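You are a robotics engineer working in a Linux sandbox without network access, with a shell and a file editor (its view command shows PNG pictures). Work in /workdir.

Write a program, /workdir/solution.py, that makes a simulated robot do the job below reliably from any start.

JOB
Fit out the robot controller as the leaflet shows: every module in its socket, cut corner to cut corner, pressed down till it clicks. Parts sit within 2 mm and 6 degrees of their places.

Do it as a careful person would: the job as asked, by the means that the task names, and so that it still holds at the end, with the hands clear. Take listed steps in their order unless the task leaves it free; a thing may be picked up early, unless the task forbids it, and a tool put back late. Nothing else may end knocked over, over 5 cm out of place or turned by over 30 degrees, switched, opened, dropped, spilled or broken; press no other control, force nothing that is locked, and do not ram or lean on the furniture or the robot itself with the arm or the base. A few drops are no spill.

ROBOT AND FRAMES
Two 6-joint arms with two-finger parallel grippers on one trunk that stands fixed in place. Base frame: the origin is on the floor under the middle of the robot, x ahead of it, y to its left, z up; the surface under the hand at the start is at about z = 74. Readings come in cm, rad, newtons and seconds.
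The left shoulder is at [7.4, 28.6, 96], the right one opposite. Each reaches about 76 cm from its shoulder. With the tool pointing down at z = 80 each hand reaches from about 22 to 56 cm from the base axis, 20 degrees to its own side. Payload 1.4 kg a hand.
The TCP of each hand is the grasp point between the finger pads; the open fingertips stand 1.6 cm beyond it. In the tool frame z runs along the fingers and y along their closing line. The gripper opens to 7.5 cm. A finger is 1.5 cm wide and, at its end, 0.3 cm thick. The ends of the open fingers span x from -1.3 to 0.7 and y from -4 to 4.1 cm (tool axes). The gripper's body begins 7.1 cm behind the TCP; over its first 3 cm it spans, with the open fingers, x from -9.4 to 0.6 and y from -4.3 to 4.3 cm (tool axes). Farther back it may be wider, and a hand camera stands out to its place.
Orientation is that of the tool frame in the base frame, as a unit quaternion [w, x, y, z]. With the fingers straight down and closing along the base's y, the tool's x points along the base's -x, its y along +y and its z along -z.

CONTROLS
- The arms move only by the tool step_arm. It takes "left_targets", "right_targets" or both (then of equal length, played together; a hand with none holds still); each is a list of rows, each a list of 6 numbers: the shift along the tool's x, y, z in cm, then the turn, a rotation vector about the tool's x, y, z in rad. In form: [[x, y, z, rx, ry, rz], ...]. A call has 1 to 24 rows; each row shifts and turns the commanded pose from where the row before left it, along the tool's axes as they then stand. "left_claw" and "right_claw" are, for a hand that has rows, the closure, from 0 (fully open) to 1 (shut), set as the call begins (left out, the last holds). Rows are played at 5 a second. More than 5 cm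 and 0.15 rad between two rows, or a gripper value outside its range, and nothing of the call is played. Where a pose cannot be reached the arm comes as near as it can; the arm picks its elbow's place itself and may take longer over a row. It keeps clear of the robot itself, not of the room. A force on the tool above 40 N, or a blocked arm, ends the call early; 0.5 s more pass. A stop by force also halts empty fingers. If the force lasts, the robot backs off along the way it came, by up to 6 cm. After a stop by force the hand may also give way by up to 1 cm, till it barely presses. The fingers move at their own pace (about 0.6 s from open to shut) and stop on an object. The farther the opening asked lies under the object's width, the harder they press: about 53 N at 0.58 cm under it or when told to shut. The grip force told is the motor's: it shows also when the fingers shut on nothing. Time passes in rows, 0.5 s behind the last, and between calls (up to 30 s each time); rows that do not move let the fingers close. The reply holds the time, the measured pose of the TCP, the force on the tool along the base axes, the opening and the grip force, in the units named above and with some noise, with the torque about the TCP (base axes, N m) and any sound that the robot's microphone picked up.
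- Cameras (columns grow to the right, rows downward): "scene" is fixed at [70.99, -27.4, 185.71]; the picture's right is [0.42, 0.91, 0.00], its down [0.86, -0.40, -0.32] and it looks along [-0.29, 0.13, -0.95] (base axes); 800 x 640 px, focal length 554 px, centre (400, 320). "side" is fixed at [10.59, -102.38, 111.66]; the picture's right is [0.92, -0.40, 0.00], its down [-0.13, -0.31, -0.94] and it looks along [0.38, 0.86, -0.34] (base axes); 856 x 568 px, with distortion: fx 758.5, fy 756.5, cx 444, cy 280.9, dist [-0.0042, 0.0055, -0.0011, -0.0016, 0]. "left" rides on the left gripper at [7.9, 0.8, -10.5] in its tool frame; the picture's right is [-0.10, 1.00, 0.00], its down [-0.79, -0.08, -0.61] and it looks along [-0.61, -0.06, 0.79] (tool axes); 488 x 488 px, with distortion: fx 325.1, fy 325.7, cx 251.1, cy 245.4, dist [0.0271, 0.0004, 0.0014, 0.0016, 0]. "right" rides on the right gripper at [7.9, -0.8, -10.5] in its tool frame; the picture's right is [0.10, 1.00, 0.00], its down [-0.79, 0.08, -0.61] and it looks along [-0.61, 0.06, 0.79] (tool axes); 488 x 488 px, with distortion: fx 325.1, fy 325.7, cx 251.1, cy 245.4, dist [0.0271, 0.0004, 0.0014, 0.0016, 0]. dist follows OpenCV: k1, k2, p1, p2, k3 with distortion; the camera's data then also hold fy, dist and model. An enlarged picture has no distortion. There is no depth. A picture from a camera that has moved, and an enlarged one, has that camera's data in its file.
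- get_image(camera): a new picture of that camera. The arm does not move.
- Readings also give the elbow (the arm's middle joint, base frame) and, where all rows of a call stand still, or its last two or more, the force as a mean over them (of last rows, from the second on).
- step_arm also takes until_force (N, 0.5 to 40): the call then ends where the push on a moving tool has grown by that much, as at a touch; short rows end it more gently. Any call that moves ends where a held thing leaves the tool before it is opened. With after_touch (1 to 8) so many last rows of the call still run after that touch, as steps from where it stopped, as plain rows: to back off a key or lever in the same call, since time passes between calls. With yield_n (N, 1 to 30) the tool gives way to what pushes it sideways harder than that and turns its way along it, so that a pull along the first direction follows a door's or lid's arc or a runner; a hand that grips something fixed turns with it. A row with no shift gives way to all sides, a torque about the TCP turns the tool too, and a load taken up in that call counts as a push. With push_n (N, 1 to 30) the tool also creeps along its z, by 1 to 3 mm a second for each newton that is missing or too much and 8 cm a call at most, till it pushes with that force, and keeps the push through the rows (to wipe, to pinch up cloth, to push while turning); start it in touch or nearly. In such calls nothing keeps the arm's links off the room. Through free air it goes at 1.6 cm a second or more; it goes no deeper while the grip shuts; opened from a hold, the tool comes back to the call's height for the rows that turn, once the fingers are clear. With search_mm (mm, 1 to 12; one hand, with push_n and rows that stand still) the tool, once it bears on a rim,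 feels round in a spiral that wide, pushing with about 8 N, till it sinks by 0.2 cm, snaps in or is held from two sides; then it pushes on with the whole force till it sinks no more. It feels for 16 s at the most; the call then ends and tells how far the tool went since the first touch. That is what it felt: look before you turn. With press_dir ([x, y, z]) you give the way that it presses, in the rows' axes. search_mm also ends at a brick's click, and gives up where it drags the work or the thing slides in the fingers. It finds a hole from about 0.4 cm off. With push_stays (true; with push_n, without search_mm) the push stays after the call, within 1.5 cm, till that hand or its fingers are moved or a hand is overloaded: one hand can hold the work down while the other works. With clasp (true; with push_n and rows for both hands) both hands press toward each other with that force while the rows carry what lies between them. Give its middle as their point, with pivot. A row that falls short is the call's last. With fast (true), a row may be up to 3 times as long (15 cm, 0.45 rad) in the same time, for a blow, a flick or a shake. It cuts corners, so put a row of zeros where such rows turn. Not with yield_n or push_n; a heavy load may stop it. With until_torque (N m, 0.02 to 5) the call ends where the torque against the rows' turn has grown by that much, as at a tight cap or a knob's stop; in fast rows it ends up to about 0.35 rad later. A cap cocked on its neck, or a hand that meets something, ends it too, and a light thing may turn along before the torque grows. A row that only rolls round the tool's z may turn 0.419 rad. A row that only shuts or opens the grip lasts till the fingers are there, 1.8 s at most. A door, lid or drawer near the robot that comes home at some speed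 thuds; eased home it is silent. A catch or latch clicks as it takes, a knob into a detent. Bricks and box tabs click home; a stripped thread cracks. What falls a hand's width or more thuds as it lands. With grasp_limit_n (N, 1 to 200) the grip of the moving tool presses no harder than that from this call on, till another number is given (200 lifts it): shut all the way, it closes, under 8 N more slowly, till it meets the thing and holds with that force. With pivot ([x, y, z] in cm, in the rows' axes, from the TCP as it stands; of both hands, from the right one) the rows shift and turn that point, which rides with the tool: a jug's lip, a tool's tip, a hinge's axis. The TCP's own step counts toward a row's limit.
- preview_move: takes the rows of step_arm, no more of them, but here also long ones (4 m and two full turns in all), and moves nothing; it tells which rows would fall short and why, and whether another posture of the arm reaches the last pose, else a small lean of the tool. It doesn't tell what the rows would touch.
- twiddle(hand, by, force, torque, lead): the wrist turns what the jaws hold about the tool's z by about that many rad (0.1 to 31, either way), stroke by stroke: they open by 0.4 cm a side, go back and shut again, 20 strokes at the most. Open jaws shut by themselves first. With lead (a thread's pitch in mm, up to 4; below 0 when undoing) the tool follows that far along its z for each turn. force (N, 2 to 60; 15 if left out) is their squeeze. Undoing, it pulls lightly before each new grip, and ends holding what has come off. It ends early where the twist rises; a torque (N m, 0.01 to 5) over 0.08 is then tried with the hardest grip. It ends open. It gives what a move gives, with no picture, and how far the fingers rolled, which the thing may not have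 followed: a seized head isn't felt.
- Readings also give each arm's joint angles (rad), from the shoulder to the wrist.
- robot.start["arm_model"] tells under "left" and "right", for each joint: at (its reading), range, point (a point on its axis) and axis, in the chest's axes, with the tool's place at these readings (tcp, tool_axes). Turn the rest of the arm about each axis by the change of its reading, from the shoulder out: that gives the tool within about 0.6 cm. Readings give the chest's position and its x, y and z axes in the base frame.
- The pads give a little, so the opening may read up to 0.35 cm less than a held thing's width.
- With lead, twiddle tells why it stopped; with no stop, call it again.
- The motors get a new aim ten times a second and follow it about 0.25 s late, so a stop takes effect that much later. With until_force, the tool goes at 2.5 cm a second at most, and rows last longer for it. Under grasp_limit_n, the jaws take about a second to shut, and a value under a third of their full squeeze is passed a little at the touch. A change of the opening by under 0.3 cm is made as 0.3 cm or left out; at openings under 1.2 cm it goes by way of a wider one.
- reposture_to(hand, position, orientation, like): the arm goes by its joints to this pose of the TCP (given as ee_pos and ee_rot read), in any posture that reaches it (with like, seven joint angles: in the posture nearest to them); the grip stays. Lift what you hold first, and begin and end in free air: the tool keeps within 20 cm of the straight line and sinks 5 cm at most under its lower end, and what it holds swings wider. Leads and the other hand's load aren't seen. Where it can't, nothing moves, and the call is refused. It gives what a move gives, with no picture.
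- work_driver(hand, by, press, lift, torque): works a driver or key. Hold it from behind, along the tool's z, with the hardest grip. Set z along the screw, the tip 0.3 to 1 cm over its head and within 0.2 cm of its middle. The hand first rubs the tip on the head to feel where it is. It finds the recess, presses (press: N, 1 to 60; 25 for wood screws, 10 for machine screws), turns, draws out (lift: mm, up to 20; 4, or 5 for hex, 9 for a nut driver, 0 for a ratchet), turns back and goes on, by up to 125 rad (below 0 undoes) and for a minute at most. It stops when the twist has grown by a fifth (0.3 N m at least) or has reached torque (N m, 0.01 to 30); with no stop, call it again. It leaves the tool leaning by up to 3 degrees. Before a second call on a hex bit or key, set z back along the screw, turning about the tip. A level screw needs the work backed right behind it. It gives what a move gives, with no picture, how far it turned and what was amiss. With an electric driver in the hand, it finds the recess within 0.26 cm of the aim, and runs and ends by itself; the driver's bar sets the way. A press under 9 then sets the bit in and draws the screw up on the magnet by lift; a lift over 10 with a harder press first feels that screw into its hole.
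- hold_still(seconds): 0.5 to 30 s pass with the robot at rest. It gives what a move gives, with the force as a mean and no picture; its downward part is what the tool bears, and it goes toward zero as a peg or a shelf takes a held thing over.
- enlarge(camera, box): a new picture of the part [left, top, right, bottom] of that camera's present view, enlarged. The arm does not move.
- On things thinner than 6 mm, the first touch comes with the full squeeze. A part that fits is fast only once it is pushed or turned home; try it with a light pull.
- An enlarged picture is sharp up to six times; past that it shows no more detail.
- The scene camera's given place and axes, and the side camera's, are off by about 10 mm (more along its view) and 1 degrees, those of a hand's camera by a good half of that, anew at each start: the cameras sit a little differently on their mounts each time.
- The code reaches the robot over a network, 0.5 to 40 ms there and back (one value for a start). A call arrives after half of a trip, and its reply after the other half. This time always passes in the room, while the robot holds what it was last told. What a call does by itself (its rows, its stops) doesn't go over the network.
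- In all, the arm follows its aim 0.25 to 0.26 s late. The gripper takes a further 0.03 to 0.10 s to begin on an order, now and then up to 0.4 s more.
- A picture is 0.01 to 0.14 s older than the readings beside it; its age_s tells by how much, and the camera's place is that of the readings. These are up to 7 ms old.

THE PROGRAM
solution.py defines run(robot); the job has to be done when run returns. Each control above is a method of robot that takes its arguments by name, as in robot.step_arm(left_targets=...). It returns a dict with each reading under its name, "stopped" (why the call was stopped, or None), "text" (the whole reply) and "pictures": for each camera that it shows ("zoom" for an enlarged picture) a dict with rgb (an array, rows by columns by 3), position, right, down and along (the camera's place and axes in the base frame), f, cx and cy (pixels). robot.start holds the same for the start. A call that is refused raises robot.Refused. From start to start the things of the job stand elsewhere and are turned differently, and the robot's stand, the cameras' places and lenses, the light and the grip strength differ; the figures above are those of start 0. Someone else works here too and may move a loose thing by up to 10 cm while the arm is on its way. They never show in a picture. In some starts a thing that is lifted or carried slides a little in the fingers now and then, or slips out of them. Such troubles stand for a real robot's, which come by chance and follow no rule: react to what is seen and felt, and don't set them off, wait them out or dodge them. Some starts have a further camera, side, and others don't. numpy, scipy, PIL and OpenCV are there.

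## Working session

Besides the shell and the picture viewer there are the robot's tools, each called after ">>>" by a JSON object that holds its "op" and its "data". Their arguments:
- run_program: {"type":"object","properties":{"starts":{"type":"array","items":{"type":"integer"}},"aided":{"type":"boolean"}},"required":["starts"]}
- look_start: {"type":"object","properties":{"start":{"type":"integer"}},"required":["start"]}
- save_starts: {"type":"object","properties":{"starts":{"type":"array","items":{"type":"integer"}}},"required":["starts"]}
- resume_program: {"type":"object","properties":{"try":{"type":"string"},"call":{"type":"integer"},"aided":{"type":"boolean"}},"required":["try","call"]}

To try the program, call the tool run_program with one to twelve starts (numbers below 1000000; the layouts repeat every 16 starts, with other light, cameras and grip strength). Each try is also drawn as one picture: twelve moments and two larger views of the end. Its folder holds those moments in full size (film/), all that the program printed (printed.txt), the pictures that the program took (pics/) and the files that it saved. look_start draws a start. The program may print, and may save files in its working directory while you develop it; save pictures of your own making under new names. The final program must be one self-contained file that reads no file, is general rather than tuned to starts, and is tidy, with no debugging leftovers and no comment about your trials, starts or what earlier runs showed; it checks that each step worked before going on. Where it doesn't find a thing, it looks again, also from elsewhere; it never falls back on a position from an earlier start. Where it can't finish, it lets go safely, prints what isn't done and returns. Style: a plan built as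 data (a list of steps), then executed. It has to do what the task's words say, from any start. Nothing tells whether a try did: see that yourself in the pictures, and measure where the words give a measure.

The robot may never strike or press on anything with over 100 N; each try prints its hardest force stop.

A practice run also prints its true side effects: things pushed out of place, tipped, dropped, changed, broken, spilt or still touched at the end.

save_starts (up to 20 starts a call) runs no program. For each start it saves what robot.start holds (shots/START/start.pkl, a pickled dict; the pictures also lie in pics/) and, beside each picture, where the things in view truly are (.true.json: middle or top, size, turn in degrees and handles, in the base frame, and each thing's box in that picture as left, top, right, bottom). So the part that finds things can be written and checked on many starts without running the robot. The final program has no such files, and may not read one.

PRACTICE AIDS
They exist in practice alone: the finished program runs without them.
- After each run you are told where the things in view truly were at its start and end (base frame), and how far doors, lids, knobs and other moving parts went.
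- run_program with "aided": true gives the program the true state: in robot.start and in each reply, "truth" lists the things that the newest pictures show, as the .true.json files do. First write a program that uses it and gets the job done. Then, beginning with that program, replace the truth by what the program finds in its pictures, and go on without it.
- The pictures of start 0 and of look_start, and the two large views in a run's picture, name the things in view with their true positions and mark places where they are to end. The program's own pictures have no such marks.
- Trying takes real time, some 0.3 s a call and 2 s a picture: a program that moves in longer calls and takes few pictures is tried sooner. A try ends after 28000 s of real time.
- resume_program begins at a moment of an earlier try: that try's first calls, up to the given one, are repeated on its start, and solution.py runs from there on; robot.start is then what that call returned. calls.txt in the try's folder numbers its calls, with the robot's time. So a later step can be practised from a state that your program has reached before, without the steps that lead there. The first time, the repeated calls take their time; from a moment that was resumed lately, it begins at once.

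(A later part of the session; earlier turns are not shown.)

>>> {"op": "run_program", "data": {"starts": [32,33,34,35,36,37,38,39,40,42,43,44], "aided": true}}

```text
start 32: the program ran to its end; ended at 2152 s after 1679 calls; force stops 1, the hardest at 40 N; side effects: none; picture: runs/020_start32/film.png
truly, at the start (base frame, cm): power supply middle [54.7, 38.9, 76.0], turned -101.0 degrees; processor module middle [48.0, -38.0, 75.0], turned 89.0 degrees; large amplifier middle [27.6, -0.2, 75.3], turned -147.0 degrees; small amplifier middle [38.4, -59.4, 75.0], turned 171.0 degrees; large amplifier middle [64.8, 26.0, 75.3], turned 79.0 degrees; small amplifier middle [58.6, -45.7, 75.0], turned -74.0 degrees; large amplifier middle [35.6, 32.6, 75.3], turned -123.0 degrees; small amplifier middle [33.8, -37.5, 75.0], turned -20.0 degrees; safety relay middle [32.6, 22.2, 75.1], turned -120.0 degrees; fuse carrier middle [58.6, 15.1, 74.7], turned -135.0 degrees; safety relay middle [48.9, 19.1, 75.1], turned -41.0 degrees; fuse carrier middle [44.1, 38.7, 74.7], turned 48.0 degrees; backup battery middle [37.4, -10.8, 75.2], turned -156.0 degrees; green terminal block middle [36.7, -21.3, 74.9], turned 88.0 degrees; red terminal block middle [30.1, -48.5, 74.9], turned 143.0 degrees; grey terminal block middle [45.3, -50.6, 74.9], turned -131.0 degrees
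truly, at the end (base frame, cm): power supply middle [54.1, 4.9, 78.4], turned -90.0 degrees; processor module middle [54.1, 0.0, 78.5], turned -90.0 degrees; large amplifier middle [54.1, -9.4, 78.7], turned -90.0 degrees; small amplifier middle [54.1, -22.6, 78.0], turned -90.0 degrees; large amplifier middle [54.1, -4.7, 78.7], turned -90.0 degrees; small amplifier middle [54.1, -26.7, 78.0], turned -90.0 degrees; large amplifier middle [54.0, -14.1, 78.8], turned -90.0 degrees; small amplifier middle [54.1, -18.5, 78.0], turned -90.0 degrees; safety relay middle [45.3, 5.8, 77.3], turned -90.0 degrees; fuse carrier middle [45.3, -7.4, 76.8], turned -90.0 degrees; safety relay middle [45.3, 1.2, 77.3], turned -90.0 degrees; fuse carrier middle [45.3, -3.4, 76.8], turned -91.0 degrees; backup battery middle [45.3, -11.8, 77.2], turned -90.0 degrees; green terminal block middle [45.3, -16.6, 76.7], turned -90.0 degrees; red terminal block middle [45.3, -21.3, 76.7], turned -90.0 degrees; grey terminal block middle [45.3, -26.0, 76.7], turned -90.0 degrees
Every module has clicked into its socket.

start 33: the program ran to its end; ended at 2099 s after 1631 calls; force stops 1, the hardest at 40 N; side effects: none; picture: runs/020_start33/film.png
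truly, at the start (base frame, cm): power supply middle [64.4, 39.8, 76.0], turned -159.0 degrees; processor module middle [41.5, -28.4, 75.0], turned 33.0 degrees; large amplifier middle [58.8, 30.6, 75.3], turned -28.0 degrees; small amplifier middle [41.7, -45.8, 75.0], turned -119.0 degrees; large amplifier middle [38.0, 21.5, 77.5], turned 45.0 degrees; small amplifier middle [26.6, -27.9, 75.0], turned 115.0 degrees; large amplifier middle [47.4, 31.4, 75.3], turned 113.0 degrees; small amplifier middle [62.2, -46.2, 75.0], turned 44.0 degrees; safety relay middle [48.7, 46.4, 75.1], turned -91.0 degrees; fuse carrier middle [27.2, 25.1, 74.7], turned -120.0 degrees; safety relay middle [32.9, 2.5, 75.1], turned -66.0 degrees; fuse carrier middle [35.9, 55.2, 74.7], turned -59.0 degrees; backup battery middle [64.9, -31.8, 75.2], turned -100.0 degrees; green terminal block middle [37.5, -5.9, 74.9], turned 176.0 degrees; red terminal block middle [64.4, -5.8, 74.9], turned 25.0 degrees; grey terminal block middle [60.7, -20.2, 74.9], turned 114.0 degrees
truly, at the end (base frame, cm): power supply middle [54.1, 20.0, 78.4], turned -90.0 degrees; processor module middle [54.1, 14.8, 78.4], turned -90.0 degrees; large amplifier middle [54.1, 0.9, 78.7], turned -90.0 degrees; small amplifier middle [54.1, -7.6, 78.0], turned -90.0 degrees; large amplifier middle [54.1, 10.4, 78.7], turned -90.0 degrees; small amplifier middle [54.1, -11.8, 78.0], turned -90.0 degrees; large amplifier middle [54.1, 5.6, 78.7], turned -90.0 degrees; small amplifier middle [54.1, -3.5, 78.0], turned -90.0 degrees; safety relay middle [45.3, 16.2, 77.3], turned -90.0 degrees; fuse carrier middle [45.3, 11.6, 76.8], turned -90.0 degrees; safety relay middle [45.3, 20.8, 77.3], turned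 -90.0 degrees; fuse carrier middle [45.3, 7.6, 76.8], turned -90.0 degrees; backup battery middle [45.3, 3.2, 77.2], turned -90.0 degrees; green terminal block middle [45.3, -1.6, 76.7], turned -89.0 degrees; red terminal block middle [45.3, -6.3, 76.8], turned -90.0 degrees; grey terminal block middle [45.3, -11.0, 76.7], turned -90.0 degrees
Every module has clicked into its socket.

start 34: the program ran to its end; ended at 2854 s after 2093 calls; force stops 0; side effects: none; picture: runs/020_start34/film.png
truly, at the start (base frame, cm): power supply middle [76.6, 23.6, 76.0], turned 168.0 degrees; processor module middle [37.7, -19.1, 75.0], turned 112.0 degrees; large amplifier middle [37.4, -4.5, 75.3], turned -137.0 degrees; small amplifier middle [44.0, -57.1, 75.0], turned 134.0 degrees; large amplifier middle [62.9, 24.9, 75.3], turned 7.0 degrees; small amplifier middle [58.4, -41.2, 75.0], turned -106.0 degrees; large amplifier middle [40.9, 48.3, 75.3], turned 47.0 degrees; small amplifier middle [35.0, -32.1, 75.0], turned 112.0 degrees; safety relay middle [40.9, 9.9, 75.1], turned 142.0 degrees; fuse carrier middle [54.3, 23.8, 74.7], turned -80.0 degrees; safety relay middle [55.5, 40.4, 75.1], turned -89.0 degrees; fuse carrier middle [42.4, 29.9, 74.7], turned 91.0 degrees; backup battery middle [48.6, -42.3, 75.2], turned -139.0 degrees; green terminal block middle [62.8, -32.3, 74.9], turned -161.0 degrees; red terminal block middle [73.0, -44.2, 74.9], turned -21.0 degrees; grey terminal block middle [40.3, -48.2, 74.9], turned -136.0 degrees
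truly, at the end (base frame, cm): power supply middle [59.1, 10.0, 78.4], turned -90.0 degrees; processor module middle [59.1, 4.8, 78.4], turned -90.0 degrees; large amplifier middle [59.1, -4.4, 78.8], turned -90.0 degrees; small amplifier middle [59.1, -13.5, 78.0], turned -90.0 degrees; large amplifier middle [59.1, 0.2, 78.7], turned -90.0 degrees; small amplifier middle [59.1, -21.7, 78.0], turned -90.0 degrees; large amplifier middle [59.1, -9.0, 78.7], turned -90.0 degrees; small amplifier middle [59.1, -17.6, 78.0], turned -90.0 degrees; safety relay middle [50.3, 10.8, 77.3], turned -91.0 degrees; fuse carrier middle [50.3, -2.4, 76.8], turned -90.0 degrees; safety relay middle [50.3, 6.2, 77.3], turned -91.0 degrees; fuse carrier middle [50.3, 1.6, 76.8], turned -90.0 degrees; backup battery middle [50.3, -6.8, 77.2], turned -90.0 degrees; green terminal block middle [50.3, -11.6, 76.7], turned -90.0 degrees; red terminal block middle [50.3, -16.3, 76.7], turned -90.0 degrees; grey terminal block middle [50.3, -21.0, 76.7], turned -91.0 degrees
Every module has clicked into its socket.

start 35: the program ran to its end; ended at 2408 s after 1762 calls; force stops 1, the hardest at 40 N; side effects: none; picture: runs/020_start35/film.png
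truly, at the start (base frame, cm): power supply middle [59.5, 33.8, 76.0], turned 143.0 degrees; processor module middle [30.1, -29.3, 75.0], turned 145.0 degrees; large amplifier middle [45.4, 40.2, 75.3], turned 51.0 degrees; small amplifier middle [26.5, -44.4, 75.0], turned 180.0 degrees; large amplifier middle [61.8, 43.9, 75.3], turned 89.0 degrees; small amplifier middle [69.9, -38.4, 75.0], turned 110.0 degrees; large amplifier middle [59.2, 19.1, 75.3], turned 161.0 degrees; small amplifier middle [46.4, -49.4, 75.0], turned 72.0 degrees; safety relay middle [34.8, 38.0, 75.1], turned -154.0 degrees; fuse carrier middle [50.4, 31.4, 74.7], turned -92.0 degrees; safety relay middle [49.6, 19.4, 75.1], turned 69.0 degrees; fuse carrier middle [36.4, 17.2, 74.7], turned 40.0 degrees; backup battery middle [55.0, -42.6, 75.2], turned -92.0 degrees; green terminal block middle [33.0, -3.1, 74.9], turned 76.0 degrees; red terminal block middle [62.0, -64.3, 74.9], turned 64.0 degrees; grey terminal block middle [30.6, -59.3, 74.9], turned 9.0 degrees
truly, at the end (base frame, cm): power supply middle [54.1, 5.0, 78.4], turned -90.0 degrees; processor module middle [54.1, -0.2, 78.4], turned -90.0 degrees; large amplifier middle [54.1, -4.7, 78.7], turned -90.0 degrees; small amplifier middle [54.1, -26.7, 78.0], turned -90.0 degrees; large amplifier middle [54.1, -14.1, 78.7], turned -90.0 degrees; small amplifier middle [54.1, -18.5, 78.0], turned -90.0 degrees; large amplifier middle [54.1, -9.4, 78.7], turned -90.0 degrees; small amplifier middle [54.1, -22.6, 78.0], turned -90.0 degrees; safety relay middle [45.3, 1.2, 77.3], turned -90.0 degrees; fuse carrier middle [45.3, -3.4, 76.8], turned -90.0 degrees; safety relay middle [45.3, 5.8, 77.3], turned -91.0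 degrees; fuse carrier middle [45.3, -7.4, 76.8], turned -90.0 degrees; backup battery middle [45.3, -11.8, 77.2], turned -90.0 degrees; green terminal block middle [45.3, -16.6, 76.7], turned -90.0 degrees; red terminal block middle [45.3, -21.3, 76.7], turned -90.0 degrees; grey terminal block middle [45.3, -26.0, 76.7], turned -90.0 degrees
Every module has clicked into its socket.

start 36: the program ran to its end; ended at 1390 s after 952 calls; force stops 0; side effects: none; picture: runs/020_start36/film.png
truly, at the start (base frame, cm): power supply middle [42.1, 29.4, 76.0], turned 146.0 degrees; processor module middle [50.3, -26.2, 75.0], turned -44.0 degrees; large amplifier middle [56.0, 26.8, 77.5], turned -83.0 degrees; small amplifier middle [52.9, -36.2, 75.0], turned 64.0 degrees; large amplifier middle [51.3, 34.8, 75.3], turned 6.0 degrees; small amplifier middle [36.5, -23.1, 75.0], turned 106.0 degrees; large amplifier middle [64.5, 35.8, 75.3], turned -10.0 degrees; small amplifier middle [30.6, -37.4, 75.0], turned -64.0 degrees; safety relay middle [61.1, 58.2, 75.1], turned 77.0 degrees; fuse carrier middle [23.1, 34.2, 74.7], turned 72.0 degrees; safety relay middle [32.0, 36.3, 75.1], turned -156.0 degrees; fuse carrier middle [31.2, 11.6, 74.7], turned 167.0 degrees; backup battery middle [64.3, -31.5, 75.2], turned -111.0 degrees; green terminal block middle [53.8, -44.0, 74.9], turned -108.0 degrees; red terminal block middle [38.8, -10.3, 74.9], turned -135.0 degrees; grey terminal block middle [74.8, -37.3, 74.9], turned -9.0 degrees
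truly, at the end (base frame, cm): power supply middle [54.1, 20.0, 78.4], turned -90.0 degrees; processor module middle [54.1, 14.8, 78.4], turned -90.0 degrees; large amplifier middle [54.1, 10.3, 78.7], turned -90.0 degrees; small amplifier middle [64.1, 3.8, 75.0], turned 64.0 degrees; large amplifier middle [54.1, 5.6, 78.7], turned -90.0 degrees; small amplifier middle [54.1, -3.6, 78.0], turned -91.0 degrees; large amplifier middle [54.1, 0.9, 78.7], turned -90.0 degrees; small amplifier middle [54.1, -7.6, 78.0], turned -90.0 degrees; safety relay middle [61.1, 58.2, 75.1], turned 77.0 degrees; fuse carrier middle [23.1, 34.2, 74.7], turned 72.0 degrees; safety relay middle [32.0, 36.3, 75.1], turned -156.0 degrees; fuse carrier middle [31.2, 11.6, 74.7], turned 167.0 degrees; backup battery middle [64.3, -31.5, 75.2], turned -111.0 degrees; green terminal block middle [53.8, -44.0, 74.9], turned -108.0 degrees; red terminal block middle [38.8, -10.3, 74.9], turned -135.0 degrees; grey terminal block middle [74.8, -37.3, 74.9], turned -9.0 degrees
Stopped: J6 is not filled, since the small amplifier is out of reach.
Not clicked home: J6, K1, K2, F1, F2, BAT, X1, X2, X3.

start 37: the program ran to its end; ended at 2019 s after 1586 calls; force stops 0; side effects: none; picture: runs/020_start37/film.png
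truly, at the start (base frame, cm): power supply middle [48.2, 33.5, 76.0], turned 103.0 degrees; processor module middle [22.4, -31.6, 75.0], turned 60.0 degrees; large amplifier middle [72.3, 46.8, 75.3], turned -24.0 degrees; small amplifier middle [48.2, -24.8, 75.0], turned -122.0 degrees; large amplifier middle [35.7, 49.3, 75.3], turned 28.0 degrees; small amplifier middle [36.5, -41.8, 75.0], turned 154.0 degrees; large amplifier middle [54.6, 44.7, 75.3], turned 13.0 degrees; small amplifier middle [58.5, -32.9, 75.0], turned 48.0 degrees; safety relay middle [57.6, 26.6, 75.1], turned 87.0 degrees; fuse carrier middle [27.8, 1.3, 74.7], turned -48.0 degrees; safety relay middle [31.4, 35.8, 75.1], turned 175.0 degrees; fuse carrier middle [33.8, 16.0, 74.7], turned 105.0 degrees; backup battery middle [49.8, -45.4, 75.2], turned -8.0 degrees; green terminal block middle [32.7, -4.8, 74.9], turned -42.0 degrees; red terminal block middle [62.5, -24.7, 74.9], turned 128.0 degrees; grey terminal block middle [32.4, -13.0, 74.9], turned 36.0 degrees
truly, at the end (base frame, cm): power supply middle [54.1, 15.0, 78.4], turned -90.0 degrees; processor module middle [54.1, 9.8, 78.4], turned -90.0 degrees; large amplifier middle [54.1, -4.1, 78.7], turned -90.0 degrees; small amplifier middle [54.1, -16.7, 78.0], turned -90.0 degrees; large amplifier middle [54.1, 5.3, 78.8], turned -90.0 degrees; small amplifier middle [54.1, -12.6, 78.0], turned -90.0 degrees; large amplifier middle [54.1, 0.6, 78.7], turned -90.0 degrees; small amplifier middle [54.1, -8.5, 78.0], turned -90.0 degrees; safety relay middle [45.3, 11.2, 77.3], turned -90.0 degrees; fuse carrier middle [45.3, 2.6, 76.8], turned -90.0 degrees; safety relay middle [45.3, 15.8, 77.3], turned -90.0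 degrees; fuse carrier middle [45.3, 6.6, 76.8], turned -90.0 degrees; backup battery middle [45.3, -1.8, 77.2], turned -90.0 degrees; green terminal block middle [45.3, -6.6, 76.7], turned -90.0 degrees; red terminal block middle [45.3, -11.3, 76.7], turned -90.0 degrees; grey terminal block middle [45.3, -16.0, 76.7], turned -90.0 degrees
Every module has clicked into its socket.

start 38: the program ran to its end; ended at 2089 s after 1666 calls; force stops 0; side effects: none; picture: runs/020_start38/film.png
truly, at the start (base frame, cm): power supply middle [41.3, 36.4, 76.0], turned -21.0 degrees; processor module middle [46.0, -38.4, 75.0], turned -29.0 degrees; large amplifier middle [48.2, 47.6, 75.3], turned -27.0 degrees; small amplifier middle [32.3, -12.4, 75.0], turned -165.0 degrees; large amplifier middle [64.2, 9.0, 75.3], turned -11.0 degrees; small amplifier middle [57.7, -42.3, 75.0], turned 16.0 degrees; large amplifier middle [33.8, 14.1, 75.3], turned -86.0 degrees; small amplifier middle [66.3, -32.2, 75.0], turned 100.0 degrees; safety relay middle [57.5, 30.1, 75.1], turned 160.0 degrees; fuse carrier middle [71.2, 30.6, 74.7], turned -103.0 degrees; safety relay middle [57.3, 40.1, 75.1], turned -89.0 degrees; fuse carrier middle [52.9, 20.7, 74.7], turned -33.0 degrees; backup battery middle [32.6, -35.5, 75.2], turned -51.0 degrees; green terminal block middle [48.2, -47.4, 74.9], turned 31.0 degrees; red terminal block middle [40.3, -50.5, 74.9], turned -84.0 degrees; grey terminal block middle [69.3, -50.2, 74.9], turned -7.0 degrees
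truly, at the end (base frame, cm): power supply middle [54.1, 10.0, 78.4], turned -90.0 degrees; processor module middle [54.1, 4.8, 78.4], turned -90.0 degrees; large amplifier middle [54.1, -4.4, 78.7], turned -90.0 degrees; small amplifier middle [54.1, -21.7, 78.0], turned -90.0 degrees; large amplifier middle [54.1, 0.3, 78.7], turned -90.0 degrees; small amplifier middle [54.1, -13.5, 78.0], turned -90.0 degrees; large amplifier middle [54.1, -9.1, 78.7], turned -90.0 degrees; small amplifier middle [54.1, -17.6, 78.0], turned -90.0 degrees; safety relay middle [45.3, 6.2, 77.3], turned -90.0 degrees; fuse carrier middle [45.3, -2.4, 76.8], turned -90.0 degrees; safety relay middle [45.3, 10.8, 77.3], turned -90.0 degrees; fuse carrier middle [45.3, 1.6, 76.8], turned -90.0 degrees; backup battery middle [45.3, -6.8, 77.2], turned -90.0 degrees; green terminal block middle [45.3, -11.6, 76.7], turned -90.0 degrees; red terminal block middle [45.3, -16.3, 76.7], turned -90.0 degrees; grey terminal block middle [45.3, -21.0, 76.7], turned -90.0 degrees
Every module has clicked into its socket.

start 39: the program ran to its end; ended at 2047 s after 1569 calls; force stops 0; side effects: none; picture: runs/020_start39/film.png
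truly, at the start (base frame, cm): power supply middle [47.4, 52.4, 76.0], turned 32.0 degrees; processor module middle [44.4, -53.4, 75.0], turned 24.0 degrees; large amplifier middle [61.2, 20.3, 75.3], turned -127.0 degrees; small amplifier middle [29.6, -45.3, 75.0], turned 9.0 degrees; large amplifier middle [47.0, 22.0, 75.3], turned -34.0 degrees; small amplifier middle [55.3, -48.1, 75.0], turned -141.0 degrees; large amplifier middle [65.2, 37.0, 75.3], turned -159.0 degrees; small amplifier middle [68.3, -39.0, 75.0], turned -117.0 degrees; safety relay middle [29.2, 9.2, 75.1], turned 71.0 degrees; fuse carrier middle [53.0, 29.7, 74.7], turned -98.0 degrees; safety relay middle [34.1, 38.7, 75.1], turned -96.0 degrees; fuse carrier middle [38.2, 22.1, 74.7], turned 157.0 degrees; backup battery middle [32.6, -7.5, 75.2], turned 22.0 degrees; green terminal block middle [32.9, -31.8, 74.9], turned 88.0 degrees; red terminal block middle [42.7, -29.3, 74.9], turned 172.0 degrees; grey terminal block middle [32.6, -21.0, 74.9], turned 34.0 degrees
truly, at the end (base frame, cm): power supply middle [54.1, 10.0, 78.4], turned -90.0 degrees; processor module middle [54.1, 4.8, 78.4], turned -90.0 degrees; large amplifier middle [54.1, -4.4, 78.7], turned -90.0 degrees; small amplifier middle [54.1, -13.5, 78.0], turned -90.0 degrees; large amplifier middle [54.1, 0.3, 78.7], turned -90.0 degrees; small amplifier middle [54.1, -17.6, 78.0], turned -90.0 degrees; large amplifier middle [54.1, -9.1, 78.7], turned -90.0 degrees; small amplifier middle [54.1, -21.7, 78.0], turned -90.0 degrees; safety relay middle [45.3, 6.2, 77.3], turned -90.0 degrees; fuse carrier middle [45.3, -2.4, 76.8], turned -90.0 degrees; safety relay middle [45.3, 10.8, 77.3], turned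 -90.0 degrees; fuse carrier middle [45.3, 1.6, 76.8], turned -90.0 degrees; backup battery middle [45.3, -6.8, 77.2], turned -90.0 degrees; green terminal block middle [45.3, -11.6, 76.7], turned -90.0 degrees; red terminal block middle [45.3, -16.3, 76.7], turned -91.0 degrees; grey terminal block middle [45.3, -21.0, 76.7], turned -90.0 degrees
Every module has clicked into its socket.

start 40: the program ran to its end; ended at 2197 s after 1755 calls; force stops 0; side effects: none; picture: runs/020_start40/film.png
truly, at the start (base frame, cm): power supply middle [68.3, 39.0, 76.0], turned -17.0 degrees; processor module middle [62.9, -29.5, 75.0], turned -119.0 degrees; large amplifier middle [35.2, 9.7, 75.3], turned -113.0 degrees; small amplifier middle [46.5, -26.8, 75.0], turned -75.0 degrees; large amplifier middle [34.0, 47.5, 75.3], turned 146.0 degrees; small amplifier middle [49.5, -46.3, 75.0], turned 23.0 degrees; large amplifier middle [64.2, 23.4, 75.3], turned -16.0 degrees; small amplifier middle [25.3, -23.6, 75.0], turned 21.0 degrees; safety relay middle [45.5, 34.1, 75.1], turned -122.0 degrees; fuse carrier middle [53.6, 43.0, 74.7], turned 102.0 degrees; safety relay middle [51.7, 50.8, 75.1], turned -46.0 degrees; fuse carrier middle [27.2, 23.6, 74.7], turned 161.0 degrees; backup battery middle [29.5, -8.1, 75.2], turned -69.0 degrees; green terminal block middle [37.7, -22.9, 74.9], turned -69.0 degrees; red terminal block middle [66.5, -47.0, 74.9], turned 37.0 degrees; grey terminal block middle [70.2, -38.6, 74.9], turned 62.0 degrees
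truly, at the end (base frame, cm): power supply middle [54.1, 20.0, 78.4], turned -90.0 degrees; processor module middle [54.1, 14.8, 78.4], turned -90.0 degrees; large amplifier middle [54.1, 0.9, 78.8], turned -90.0 degrees; small amplifier middle [54.1, -7.6, 78.0], turned -90.0 degrees; large amplifier middle [54.1, 5.6, 78.8], turned -90.0 degrees; small amplifier middle [54.1, -3.5, 78.0], turned -90.0 degrees; large amplifier middle [54.1, 10.3, 78.7], turned -90.0 degrees; small amplifier middle [54.1, -11.7, 78.0], turned -90.0 degrees; safety relay middle [45.3, 20.8, 77.3], turned -90.0 degrees; fuse carrier middle [45.3, 11.6, 76.8], turned -90.0 degrees; safety relay middle [45.3, 16.2, 77.3], turned -90.0 degrees; fuse carrier middle [45.3, 7.6, 76.8], turned -90.0 degrees; backup battery middle [45.3, 3.2, 77.2], turned -90.0 degrees; green terminal block middle [45.3, -1.6, 76.7], turned -90.0 degrees; red terminal block middle [45.3, -6.3, 76.7], turned -90.0 degrees; grey terminal block middle [45.3, -11.0, 76.7], turned -91.0 degrees
Every module has clicked into its socket.

start 42: the program ran to its end; ended at 2675 s after 1987 calls; force stops 0; side effects: none; picture: runs/020_start42/film.png
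truly, at the start (base frame, cm): power supply middle [33.8, 9.4, 76.0], turned -87.0 degrees; processor module middle [26.1, -45.7, 75.0], turned 62.0 degrees; large amplifier middle [60.8, 33.9, 75.3], turned -148.0 degrees; small amplifier middle [23.7, -22.2, 75.0], turned -17.0 degrees; large amplifier middle [69.1, 19.3, 75.3], turned -79.0 degrees; small amplifier middle [35.8, -46.7, 75.0], turned 90.0 degrees; large amplifier middle [48.3, 44.1, 75.3], turned 76.0 degrees; small amplifier middle [44.0, -35.5, 76.8], turned -56.0 degrees; safety relay middle [62.5, -6.6, 75.1], turned -9.0 degrees; fuse carrier middle [46.8, 29.8, 74.7], turned -95.0 degrees; safety relay middle [58.3, 22.8, 75.1], turned -63.0 degrees; fuse carrier middle [33.8, 23.2, 74.7], turned -66.0 degrees; backup battery middle [54.9, -39.9, 75.2], turned 43.0 degrees; green terminal block middle [65.9, -38.8, 74.9], turned -26.0 degrees; red terminal block middle [57.6, -46.1, 74.9], turned -79.0 degrees; grey terminal block middle [51.5, -52.3, 74.9], turned -139.0 degrees
truly, at the end (base frame, cm): power supply middle [54.1, 10.0, 78.4], turned -90.0 degrees; processor module middle [54.1, 4.8, 78.4], turned -90.0 degrees; large amplifier middle [54.1, -9.1, 78.7], turned -90.0 degrees; small amplifier middle [54.1, -21.7, 78.0], turned -90.0 degrees; large amplifier middle [54.1, 0.3, 78.7], turned -90.0 degrees; small amplifier middle [54.1, -17.6, 78.1], turned -91.0 degrees; large amplifier middle [54.1, -4.4, 78.7], turned -90.0 degrees; small amplifier middle [54.1, -13.5, 78.0], turned -90.0 degrees; safety relay middle [45.3, 10.8, 77.3], turned -90.0 degrees; fuse carrier middle [45.3, 1.6, 76.8], turned -90.0 degrees; safety relay middle [45.3, 6.2, 77.3], turned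 -90.0 degrees; fuse carrier middle [45.3, -2.4, 76.8], turned -90.0 degrees; backup battery middle [45.3, -6.8, 77.2], turned -90.0 degrees; green terminal block middle [45.3, -11.6, 76.7], turned -90.0 degrees; red terminal block middle [45.3, -16.3, 76.7], turned -90.0 degrees; grey terminal block middle [45.3, -21.0, 76.7], turned -90.0 degrees
Every module has clicked into its socket.

start 43: the program ran to its end; ended at 2215 s after 1687 calls; force stops 1, the hardest at 40 N; side effects: none; picture: runs/020_start43/film.png
truly, at the start (base frame, cm): power supply middle [51.8, 27.2, 76.0], turned -138.0 degrees; processor module middle [65.4, -32.9, 75.0], turned -7.0 degrees; large amplifier middle [44.0, 43.5, 75.3], turned -65.0 degrees; small amplifier middle [37.9, 1.8, 75.0], turned 122.0 degrees; large amplifier middle [76.6, 35.2, 75.3], turned -126.0 degrees; small amplifier middle [49.5, -27.7, 75.0], turned -90.0 degrees; large amplifier middle [70.1, 52.8, 75.3], turned -83.0 degrees; small amplifier middle [34.4, -9.8, 75.0], turned -81.0 degrees; safety relay middle [71.7, 22.1, 75.1], turned -67.0 degrees; fuse carrier middle [57.2, 37.9, 74.7], turned 148.0 degrees; safety relay middle [40.1, 19.8, 75.1], turned -2.0 degrees; fuse carrier middle [64.4, 26.3, 74.7], turned -113.0 degrees; backup battery middle [57.0, -34.1, 75.2], turned 166.0 degrees; green terminal block middle [40.7, -32.2, 74.9], turned 58.0 degrees; red terminal block middle [60.6, -47.0, 74.9], turned -82.0 degrees; grey terminal block middle [36.8, -50.4, 74.9], turned 115.0 degrees
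truly, at the end (base frame, cm): power supply middle [59.1, 15.0, 78.4], turned -90.0 degrees; processor module middle [59.1, 9.8, 78.4], turned -90.0 degrees; large amplifier middle [59.1, 5.3, 78.7], turned -90.0 degrees; small amplifier middle [59.1, -8.5, 78.0], turned -90.0 degrees; large amplifier middle [59.1, -4.1, 78.7], turned -90.0 degrees; small amplifier middle [59.1, -16.7, 78.0], turned -90.0 degrees; large amplifier middle [59.1, 0.6, 78.7], turned -90.0 degrees; small amplifier middle [59.1, -12.6, 78.0], turned -90.0 degrees; safety relay middle [50.3, 11.2, 77.3], turned -91.0 degrees; fuse carrier middle [50.3, 2.6, 76.8], turned -90.0 degrees; safety relay middle [50.3, 15.8, 77.3], turned -91.0 degrees; fuse carrier middle [50.3, 6.6, 76.8], turned -90.0 degrees; backup battery middle [50.3, -1.8, 77.2], turned -90.0 degrees; green terminal block middle [50.3, -6.6, 76.7], turned -90.0 degrees; red terminal block middle [50.3, -11.3, 76.7], turned -90.0 degrees; grey terminal block middle [50.3, -16.0, 76.7], turned -90.0 degrees
Every module has clicked into its socket.

start 44: the program ran to its end; ended at 2599 s after 1983 calls; force stops 0; side effects: none; picture: runs/020_start44/film.png
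truly, at the start (base frame, cm): power supply middle [46.5, 52.6, 76.0], turned -71.0 degrees; processor module middle [55.3, -23.1, 75.0], turned 35.0 degrees; large amplifier middle [33.4, 9.0, 75.3], turned 58.0 degrees; small amplifier middle [36.7, -2.1, 75.0], turned -5.0 degrees; large amplifier middle [61.5, 35.6, 75.3], turned -154.0 degrees; small amplifier middle [37.9, -20.7, 75.0], turned 28.0 degrees; large amplifier middle [57.2, 49.3, 75.3], turned 168.0 degrees; small amplifier middle [76.5, -32.1, 75.0], turned 56.0 degrees; safety relay middle [65.5, 51.8, 75.1], turned -135.0 degrees; fuse carrier middle [52.7, 30.6, 74.7], turned 29.0 degrees; safety relay middle [26.4, 33.7, 75.1], turned -54.0 degrees; fuse carrier middle [44.5, 28.6, 74.7], turned -151.0 degrees; backup battery middle [47.7, -48.1, 75.2], turned 50.0 degrees; green terminal block middle [54.9, -36.3, 74.9], turned -102.0 degrees; red terminal block middle [59.3, -31.6, 74.9], turned 170.0 degrees; grey terminal block middle [41.7, -30.1, 74.9], turned -119.0 degrees
truly, at the end (base frame, cm): power supply middle [59.1, 20.0, 78.4], turned -90.0 degrees; processor module middle [59.1, 14.8, 78.4], turned -90.0 degrees; large amplifier middle [59.1, 10.3, 78.7], turned -90.0 degrees; small amplifier middle [59.1, -11.7, 78.0], turned -89.0 degrees; large amplifier middle [59.2, 0.9, 78.8], turned -90.0 degrees; small amplifier middle [59.1, -3.5, 78.0], turned -91.0 degrees; large amplifier middle [59.1, 5.6, 78.7], turned -90.0 degrees; small amplifier middle [59.1, -7.6, 78.0], turned -89.0 degrees; safety relay middle [50.3, 16.2, 77.4], turned -90.0 degrees; fuse carrier middle [50.3, 7.6, 76.8], turned -90.0 degrees; safety relay middle [50.3, 20.8, 77.3], turned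 -90.0 degrees; fuse carrier middle [50.3, 11.6, 76.8], turned -90.0 degrees; backup battery middle [50.3, 3.2, 77.2], turned -90.0 degrees; green terminal block middle [50.3, -1.6, 76.7], turned -90.0 degrees; red terminal block middle [50.3, -6.3, 76.7], turned -90.0 degrees; grey terminal block middle [50.3, -11.0, 76.7], turned -90.0 degrees
Every module has clicked into its socket.
```

```bash
cd /workdir/runs; for d in 020_start3[2-7]; do echo "== $d plans $(grep -c PLAN $d/log.txt)"; grep -E "TROUBLE|STOPPED|Error|survey missing \['|PRESS [^h]|PLAN (drag|tamp)|touch False|FORCED|FOUND|identify|glance" $d/log.txt | grep -v "forced drop" | uniq -f2 | cut -c1-150; done
```

```text
== 020_start32 plans 40
[215 322]   PRESS outside
[287 404] STOPPED stopped in row 13 (right hand): the arm was blocked; the commanded pose is now the measured one
[291 408]   glance GONE grey terminal block (44.2,-51.3,74.90)+x/0 yaw-100 1.0 0.0
[317 454]   identify grey terminal block 4 26 0.9 (47.5,-57.5,75.05)+x/0 yaw-101 5.8s
[317 454] FOUND grey terminal block (47.5,-57.5,74.90)+x/0 yaw-101  truth [ 47.28 -57.49  74.9 ] tilt 90 [74.0, 75.8]
[370 534] FORCED DROP large amplifier (49.2,-4.8,89.50)+z/4 yaw-74
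[398 576]   identify large amplifier 4 26 0.95 (22.8,-17.2,75.32)+x/0 yaw-145 6.8s
[398 576] FOUND large amplifier (22.8,-17.2,75.30)+x/0 yaw-145  truth [ 22.88 -17.19  75.3 ] tilt 90 [74.0, 76.6]
[433 627]   glance GONE backup battery (36.0,-11.5,75.20)+x/0 yaw-149 1.0 0.0
[455 665]   identify backup battery 4 26 0.96 (29.8,-8.9,75.27)+x/0 yaw81 6.3s
[455 665] FOUND backup battery (29.8,-8.9,75.20)+x/0 yaw81  truth [29.98 -8.99 75.2 ] tilt 90 [74.0, 76.4]
[1031 1343] STOPPED stopped in row 8 (left hand): the force on the tool passed its limit at 40 N (the readings are from after the stop); the commanded
[1214 1544] FORCED DROP backup battery (35.6,-11.1,81.99)+z/7 yaw-20
[1242 1590]   identify backup battery 4 39 0.86 (37.0,-1.7,75.14)-x/1 yaw51 7.5s
[1242 1590] FOUND backup battery (37.0,-1.7,75.20)-x/0 yaw51  truth [37.18 -1.79 75.2 ] tilt 90 [74.0, 76.4]
[1575 1999] FORCED DROP grey terminal block (39.6,-15.7,83.23)+z/43 yaw-46
[1602 2044]   identify grey terminal block 4 26 0.85 (32.7,-14.8,76.20)-y/0 yaw131 6.2s
[1602 2044] FOUND grey terminal block (32.7,-14.8,76.10)-y/0 yaw131  truth [ 32.78 -14.89  76.1 ] tilt 90 [74.0, 78.2]
== 020_start33 plans 42
[224 331] FORCED DROP power supply (51.3,19.2,83.89)+z/2 yaw-101
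[254 399]   identify power supply 4 40 0.92 (50.4,18.8,79.68)+z/0 yaw-105 8.4s
[254 399] FOUND power supply (50.4,18.8,79.68)+z/0 yaw-105  truth [50.14 19.35 79.6 ] tilt 0 [76.4, 82.8]
[661 902] FORCED DROP small amplifier (44.7,4.8,87.62)+z/38 yaw-49
[690 953]   identify small amplifier 4 48 0.92 (44.8,8.5,77.40)+x/0 yaw-5 8.3s
[690 953] FOUND small amplifier (44.8,8.5,77.40)+x/0 yaw-5  truth [44.64  9.05 77.4 ] tilt 90 [76.4, 78.4]
[1324 1677] FORCED DROP backup battery (41.6,5.5,83.35)+z/0 yaw-101
[1353 1726]   identify backup battery 4 26 0.87 (24.9,0.8,75.41)+y/45 yaw40 7.6s
[1353 1726] FOUND backup battery (24.9,0.8,75.41)+y/45 yaw40  truth [24.84  1.35 75.3 ] tilt 90 [73.6, 77.0]
[1353 1726] PLAN drag left backup battery (24.9,0.8,75.41)+y/45 yaw40 [-2.    3.46  0.  ]
[1366 1750] STOPPED stopped in row 6 (left hand): the force on the tool passed its limit at 40 N (the readings are from after the stop); the commanded
[1393 1794]   identify backup battery 4 26 0.82 (24.5,1.5,75.51)-x/1 yaw130 8.0s
[1393 1794] FOUND backup battery (24.5,1.5,75.20)-x/0 yaw130  truth [24.44  1.95 75.2 ] tilt 90 [74.0, 76.4]
[1494 1914]   glance kept green terminal block (35.3,5.9,75.50)+z/0 yaw150 0.53 0.08
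[1569 2016]   PRESS outside
== 020_start34 plans 53
[329 450] FORCED DROP processor module (52.6,1.5,86.53)+z/0 yaw-102
[358 497]   identify processor module 4 40 0.94 (57.6,3.7,79.90)-y/23 yaw21 7.5s
[358 497] FOUND processor module (57.6,3.7,79.90)-y/23 yaw21  truth [57.72  4.1  79.9 ] tilt 101 [75.6, 84.2]
[534 734] FORCED DROP large amplifier (56.0,1.1,93.50)+z/11 yaw-89
[562 779]   identify large amplifier 4 26 0.94 (38.7,-1.0,75.25)-x/0 yaw-149 7.7s
[562 779] FOUND large amplifier (38.7,-1.0,75.30)-x/0 yaw-149  truth [38.82 -0.6  75.3 ] tilt 90 [74.0, 76.6]
[655 909] STOPPED stopped in row 5 (left hand): the held thing left the tool; the commanded pose is now the measured one
[655 909] TROUBLE a module has slipped out of the left hand
[680 949]   identify large amplifier 4 26 0.97 (40.9,47.3,75.48)+x/1 yaw63 9.4s
[680 949] FOUND large amplifier (40.9,47.3,75.30)+x/0 yaw63  truth [40.82 47.3  75.3 ] tilt 90 [74.0, 76.6]
[945 1269] STOPPED stopped in row 6 (right hand): the held thing left the tool; the commanded pose is now the measured one
[945 1269] TROUBLE a module has slipped out of the right hand
[970 1308]   identify small amplifier 4 26 0.9 (25.2,-25.7,75.13)+x/1 yaw1 8.0s
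[970 1308] FOUND small amplifier (25.2,-25.7,75.00)+x/0 yaw1  truth [ 25.42 -25.5   75.  ] tilt 90 [74.0, 76.0]
[1073 1433] TROUBLE the safety relay is not where it was
[1100 1497]   identify safety relay 4 26 0.96 (40.6,11.0,75.25)+x/0 yaw126 7.8s
[1100 1497] FOUND safety relay (40.6,11.0,75.10)+x/0 yaw126  truth [40.62 11.2  75.1 ] tilt 90 [74.0, 76.2]
[1120 1536] STOPPED stopped in row 7 (right hand): the held thing left the tool; the commanded pose is now the measured one
[1120 1536] TROUBLE a module has slipped out of the right hand
[1149 1606]   identify safety relay 4 26 0.93 (41.5,3.5,75.15)+x/1 yaw-6 8.0s
[1149 1606] FOUND safety relay (41.5,3.5,75.10)+x/0 yaw-6  truth [41.52  3.9  75.1 ] tilt 90 [74.0, 76.2]
[1531 2078] STOPPED stopped in row 19 (right hand): the held thing left the tool; the commanded pose is now the measured one
[1531 2078] TROUBLE a module has slipped out of the right hand
[1557 2121]   identify backup battery 4 26 0.89 (42.3,-13.0,75.21)+x/1 yaw90 8.2s
[1557 2121] FOUND backup battery (42.3,-13.0,75.20)+x/0 yaw90  truth [ 42.32 -12.7   75.2 ] tilt 90 [74.0, 76.4]
[1590 2177] STOPPED stopped in row 14 (right hand): the arm was blocked; the commanded pose is now the measured one
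[1591 2178]   PRESS tipped
[1593 2180] TROUBLE the backup battery does not go into BAT
[1636 2251]   identify backup battery 4 26 0.94 (41.1,-6.0,76.07)+z/0 yaw120 8.8s
[1636 2251] FOUND backup battery (41.1,-6.0,76.00)+z/0 yaw120  truth [41.22 -5.8  76.  ] tilt 0 [74.0, 78.0]
[1690 2319] STOPPED stopped in row 7 (right hand): the held thing left the tool; the commanded pose is now the measured one
[1690 2319] TROUBLE a module has slipped out of the right hand
[1716 2365]   identify green terminal block 4 26 0.84 (63.5,-33.3,74.91)+x/1 yaw-160 8.4s
[1716 2365] FOUND green terminal block (63.5,-33.3,74.90)+x/0 yaw-160  truth [ 63.72 -32.9   74.9 ] tilt 90 [74.0, 75.8]
[1859 2532] FORCED DROP red terminal block (49.7,-15.5,89.41)+z/8 yaw-85
[1887 2579]   identify red terminal block 4 130 0.88 (54.5,-10.4,76.86)+y/19 yaw-59 10.3s
[1887 2579] FOUND red terminal block (54.5,-10.4,76.86)+y/19 yaw-59  truth [ 54.62 -10.1   77.  ] tilt 90 [75.0, 78.9]
[1887 2579] PLAN drag right red terminal block (54.5,-10.4,76.86)+y/19 yaw-59 [ -0. -22.   0.]
[1925 2656]   identify red terminal block 4 117 0.89 (55.0,-13.5,76.99)+y/1 yaw-70 9.5s
[1925 2656] FOUND red terminal block (55.0,-13.5,76.99)+y/1 yaw-70  truth [ 55.12 -13.2   76.9 ] tilt 90 [75.2, 78.6]
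== 020_start35 plans 43
[150 244]   glance kept large amplifier (59.7,45.9,75.30)+x/0 yaw106 0.64 0.3
[297 440]   PRESS outside
[362 506] TROUBLE the large amplifier does not go into J1
[378 522]   glance kept large amplifier (59.7,45.9,75.30)+x/0 yaw106 0.64 0.3
[401 561]   identify large amplifier 4 26 0.95 (57.6,50.6,75.37)+x/1 yaw107 6.9s
[401 561] FOUND large amplifier (57.6,50.6,75.30)+x/0 yaw107  truth [58.18 50.23 75.3 ] tilt 90 [74.0, 76.6]
[434 603]   glance kept large amplifier (59.7,45.9,75.30)+x/0 yaw106 0.64 0.3
[476 657]   glance kept large amplifier (59.7,45.9,75.30)+x/0 yaw106 0.64 0.29
[476 657] PLAN drag left large amplifier (59.7,45.9,75.30)+x/0 yaw106 [ 2.   -3.46  0.  ]
[481 674] TROUBLE the large amplifier is not where it was
[508 722]   identify large amplifier 4 26 0.94 (31.7,-20.4,77.58)+z/1 yaw-60 7.4s
[508 722] FOUND large amplifier (31.7,-20.4,77.50)+z/0 yaw-60  truth [ 31.78 -20.17  77.5 ] tilt 0 [74.0, 81.0]
[632 887] FORCED DROP small amplifier (56.1,-20.8,87.97)+z/31 yaw-69
[660 938]   identify small amplifier 4 52 0.91 (44.3,-17.4,77.39)+x/0 yaw-145 8.5s
[660 938] FOUND small amplifier (44.3,-17.4,77.39)+x/0 yaw-145  truth [ 44.28 -17.47  77.4 ] tilt 90 [76.4, 78.4]
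[835 1146] STOPPED stopped in row 5 (right hand): the force on the tool passed its limit at 40 N (the readings are from after the stop); the commanded
[890 1216] FORCED DROP safety relay (40.8,0.5,81.67)+z/1 yaw-119
[894 1220]   glance kept green terminal block (31.4,-1.4,74.90)+x/0 yaw90 0.7 0.26
[920 1285]   identify safety relay 4 52 0.94 (33.1,1.8,75.15)-x/0 yaw-83 9.5s
[920 1285] FOUND safety relay (33.1,1.8,75.10)-x/0 yaw-83  truth [33.28  1.93 75.1 ] tilt 90 [74.0, 76.2]
[952 1334]   glance kept green terminal block (31.4,-1.4,74.90)+x/0 yaw90 0.7 0.22
[989 1372]   glance kept green terminal block (31.4,-1.4,74.90)+x/0 yaw90 0.73 0.16
[990 1372]   glance kept green terminal block (31.4,-1.4,74.90)+x/0 yaw90 0.72 0.16
[1022 1414]   glance kept green terminal block (31.4,-1.4,74.90)+x/0 yaw90 0.68 0.23
[1087 1497]   PRESS outside
[1109 1523]   glance kept green terminal block (31.4,-1.4,74.90)+x/0 yaw90 0.76 0.17
[1110 1523]   glance kept green terminal block (31.4,-1.4,74.90)+x/0 yaw90 0.76 0.16
[1141 1560]   glance kept green terminal block (31.4,-1.4,74.90)+x/0 yaw90 0.72 0.22
[1173 1592]   glance kept green terminal block (31.4,-1.4,74.90)+x/0 yaw90 0.72 0.24
[1243 1685]   glance kept green terminal block (31.4,-1.4,74.90)+x/0 yaw90 0.72 0.22
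[1260 1707] STOPPED stopped in row 9 (left hand): the held thing left the tool; the commanded pose is now the measured one
[1260 1707] TROUBLE a module has slipped out of the left hand
[1286 1752]   identify fuse carrier 4 26 0.95 (31.8,-7.6,75.44)-y/0 yaw119 7.9s
[1286 1752] FOUND fuse carrier (31.8,-7.6,75.40)-y/0 yaw119  truth [31.98 -7.57 75.4 ] tilt 90 [74.0, 76.8]
[1320 1803]   glance kept green terminal block (31.4,-1.4,74.90)+x/0 yaw90 0.42 0.0
[1357 1855]   glance kept green terminal block (31.4,-1.4,74.90)+x/0 yaw90 0.71 0.25
[1358 1855]   glance kept green terminal block (31.4,-1.4,74.90)+x/0 yaw90 0.72 0.25
[1417 1925]   glance kept green terminal block (31.4,-1.4,74.90)+x/0 yaw90 0.71 0.25
[1448 1958]   glance kept green terminal block (31.4,-1.4,74.90)+x/0 yaw90 0.72 0.24
[1453 1968] TROUBLE the green terminal block is not where it was
[1477 2012]   identify green terminal block 4 26 0.89 (29.8,-3.2,74.96)+x/1 yaw82 9.8s
[1477 2012] FOUND green terminal block (29.8,-3.2,74.90)+x/0 yaw82  truth [30.08 -3.07 74.9 ] tilt 90 [74.0, 75.8]
[1525 2085] STOPPED stopped in row 14 (left hand): the held thing left the tool; the commanded pose is now the measured one
[1525 2085] TROUBLE a module has slipped out of the left hand
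[1551 2131]   identify green terminal block 4 26 0.88 (25.0,-8.8,75.02)+x/0 yaw-113 8.0s
[1551 2131] FOUND green terminal block (25.0,-8.8,74.90)+x/0 yaw-113  truth [25.18 -8.57 74.9 ] tilt 90 [74.0, 75.8]
[1699 2314] FORCED DROP grey terminal block (41.0,-39.2,80.74)+z/46 yaw-86
[1727 2359]   identify grey terminal block 4 26 0.89 (36.9,-39.5,75.05)+x/0 yaw7 5.9s
[1727 2359] FOUND grey terminal block (36.9,-39.5,74.90)+x/0 yaw7  truth [ 36.68 -39.57  74.9 ] tilt 90 [74.0, 75.8]
== 020_start36 plans 22
[273 378] FORCED DROP large amplifier (54.5,10.5,90.74)+z/0 yaw-89
[302 431]   identify large amplifier 4 52 0.85 (54.7,0.8,77.63)-x/0 yaw-1 8.4s
[302 431] FOUND large amplifier (54.7,0.8,77.63)-x/0 yaw-1  truth [54.42  1.09 77.7 ] tilt 90 [76.4, 79.0]
[308 456] TROUBLE the large amplifier lies otherwise than planned for
[309 456] PLAN drag left large amplifier (55.5,0.5,77.44)-x/1 yaw0 [-21.25   5.69   0.  ]
[315 476] TROUBLE the large amplifier lies otherwise than planned for
[323 496] PLAN drag left large amplifier (55.6,0.6,77.45)-x/1 yaw-0 [-21.25   5.69   0.  ]
[329 516] TROUBLE the large amplifier lies otherwise than planned for
[565 819] FORCED DROP small amplifier (55.3,-6.5,89.70)+z/10 yaw-86
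[594 867]   identify small amplifier 4 26 0.93 (64.2,3.0,74.82)-x/1 yaw69 7.9s
[594 867] FOUND small amplifier (64.2,3.0,75.00)-x/0 yaw69  truth [63.92  3.29 75.  ] tilt 90 [74.0, 76.0]
[737 1050]   PRESS outside
[810 1120] TROUBLE the small amplifier does not go into J5
[854 1191]   identify small amplifier 4 26 0.85 (35.1,3.1,76.86)-z/1 yaw121 8.4s
[854 1191] FOUND small amplifier (35.1,3.1,76.80)-z/0 yaw121  truth [34.82  3.39 76.8 ] tilt 180 [74.0, 79.6]
[927 1297] TROUBLE the small amplifier is out of reach
== 020_start37 plans 41
[161 252] FORCED DROP power supply (46.2,19.6,82.26)+z/5 yaw-54
[188 298]   identify power supply 4 26 0.85 (40.7,24.3,75.95)+x/0 yaw44 7.9s
[188 298] FOUND power supply (40.7,24.3,76.00)+x/0 yaw44  truth [41.13 23.75 76.  ] tilt 90 [74.0, 78.0]
[1048 1329] FORCED DROP fuse carrier (45.2,3.3,83.87)+z/2 yaw-106
[1077 1379]   identify fuse carrier 4 26 0.85 (33.8,0.7,74.93)+x/2 yaw-97 8.7s
[1077 1379] FOUND fuse carrier (33.8,0.7,74.70)+x/0 yaw-97  truth [34.13  0.45 74.7 ] tilt 90 [74.0, 75.4]
[1380 1761] FORCED DROP red terminal block (51.0,-14.1,86.28)+z/41 yaw-54
[1407 1805]   identify red terminal block 4 26 0.88 (40.3,-31.3,75.21)-x/1 yaw-113 8.7s
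[1407 1805] FOUND red terminal block (40.3,-31.3,74.90)-x/0 yaw-113  truth [ 40.13 -31.55  74.9 ] tilt 90 [74.0, 75.8]
```

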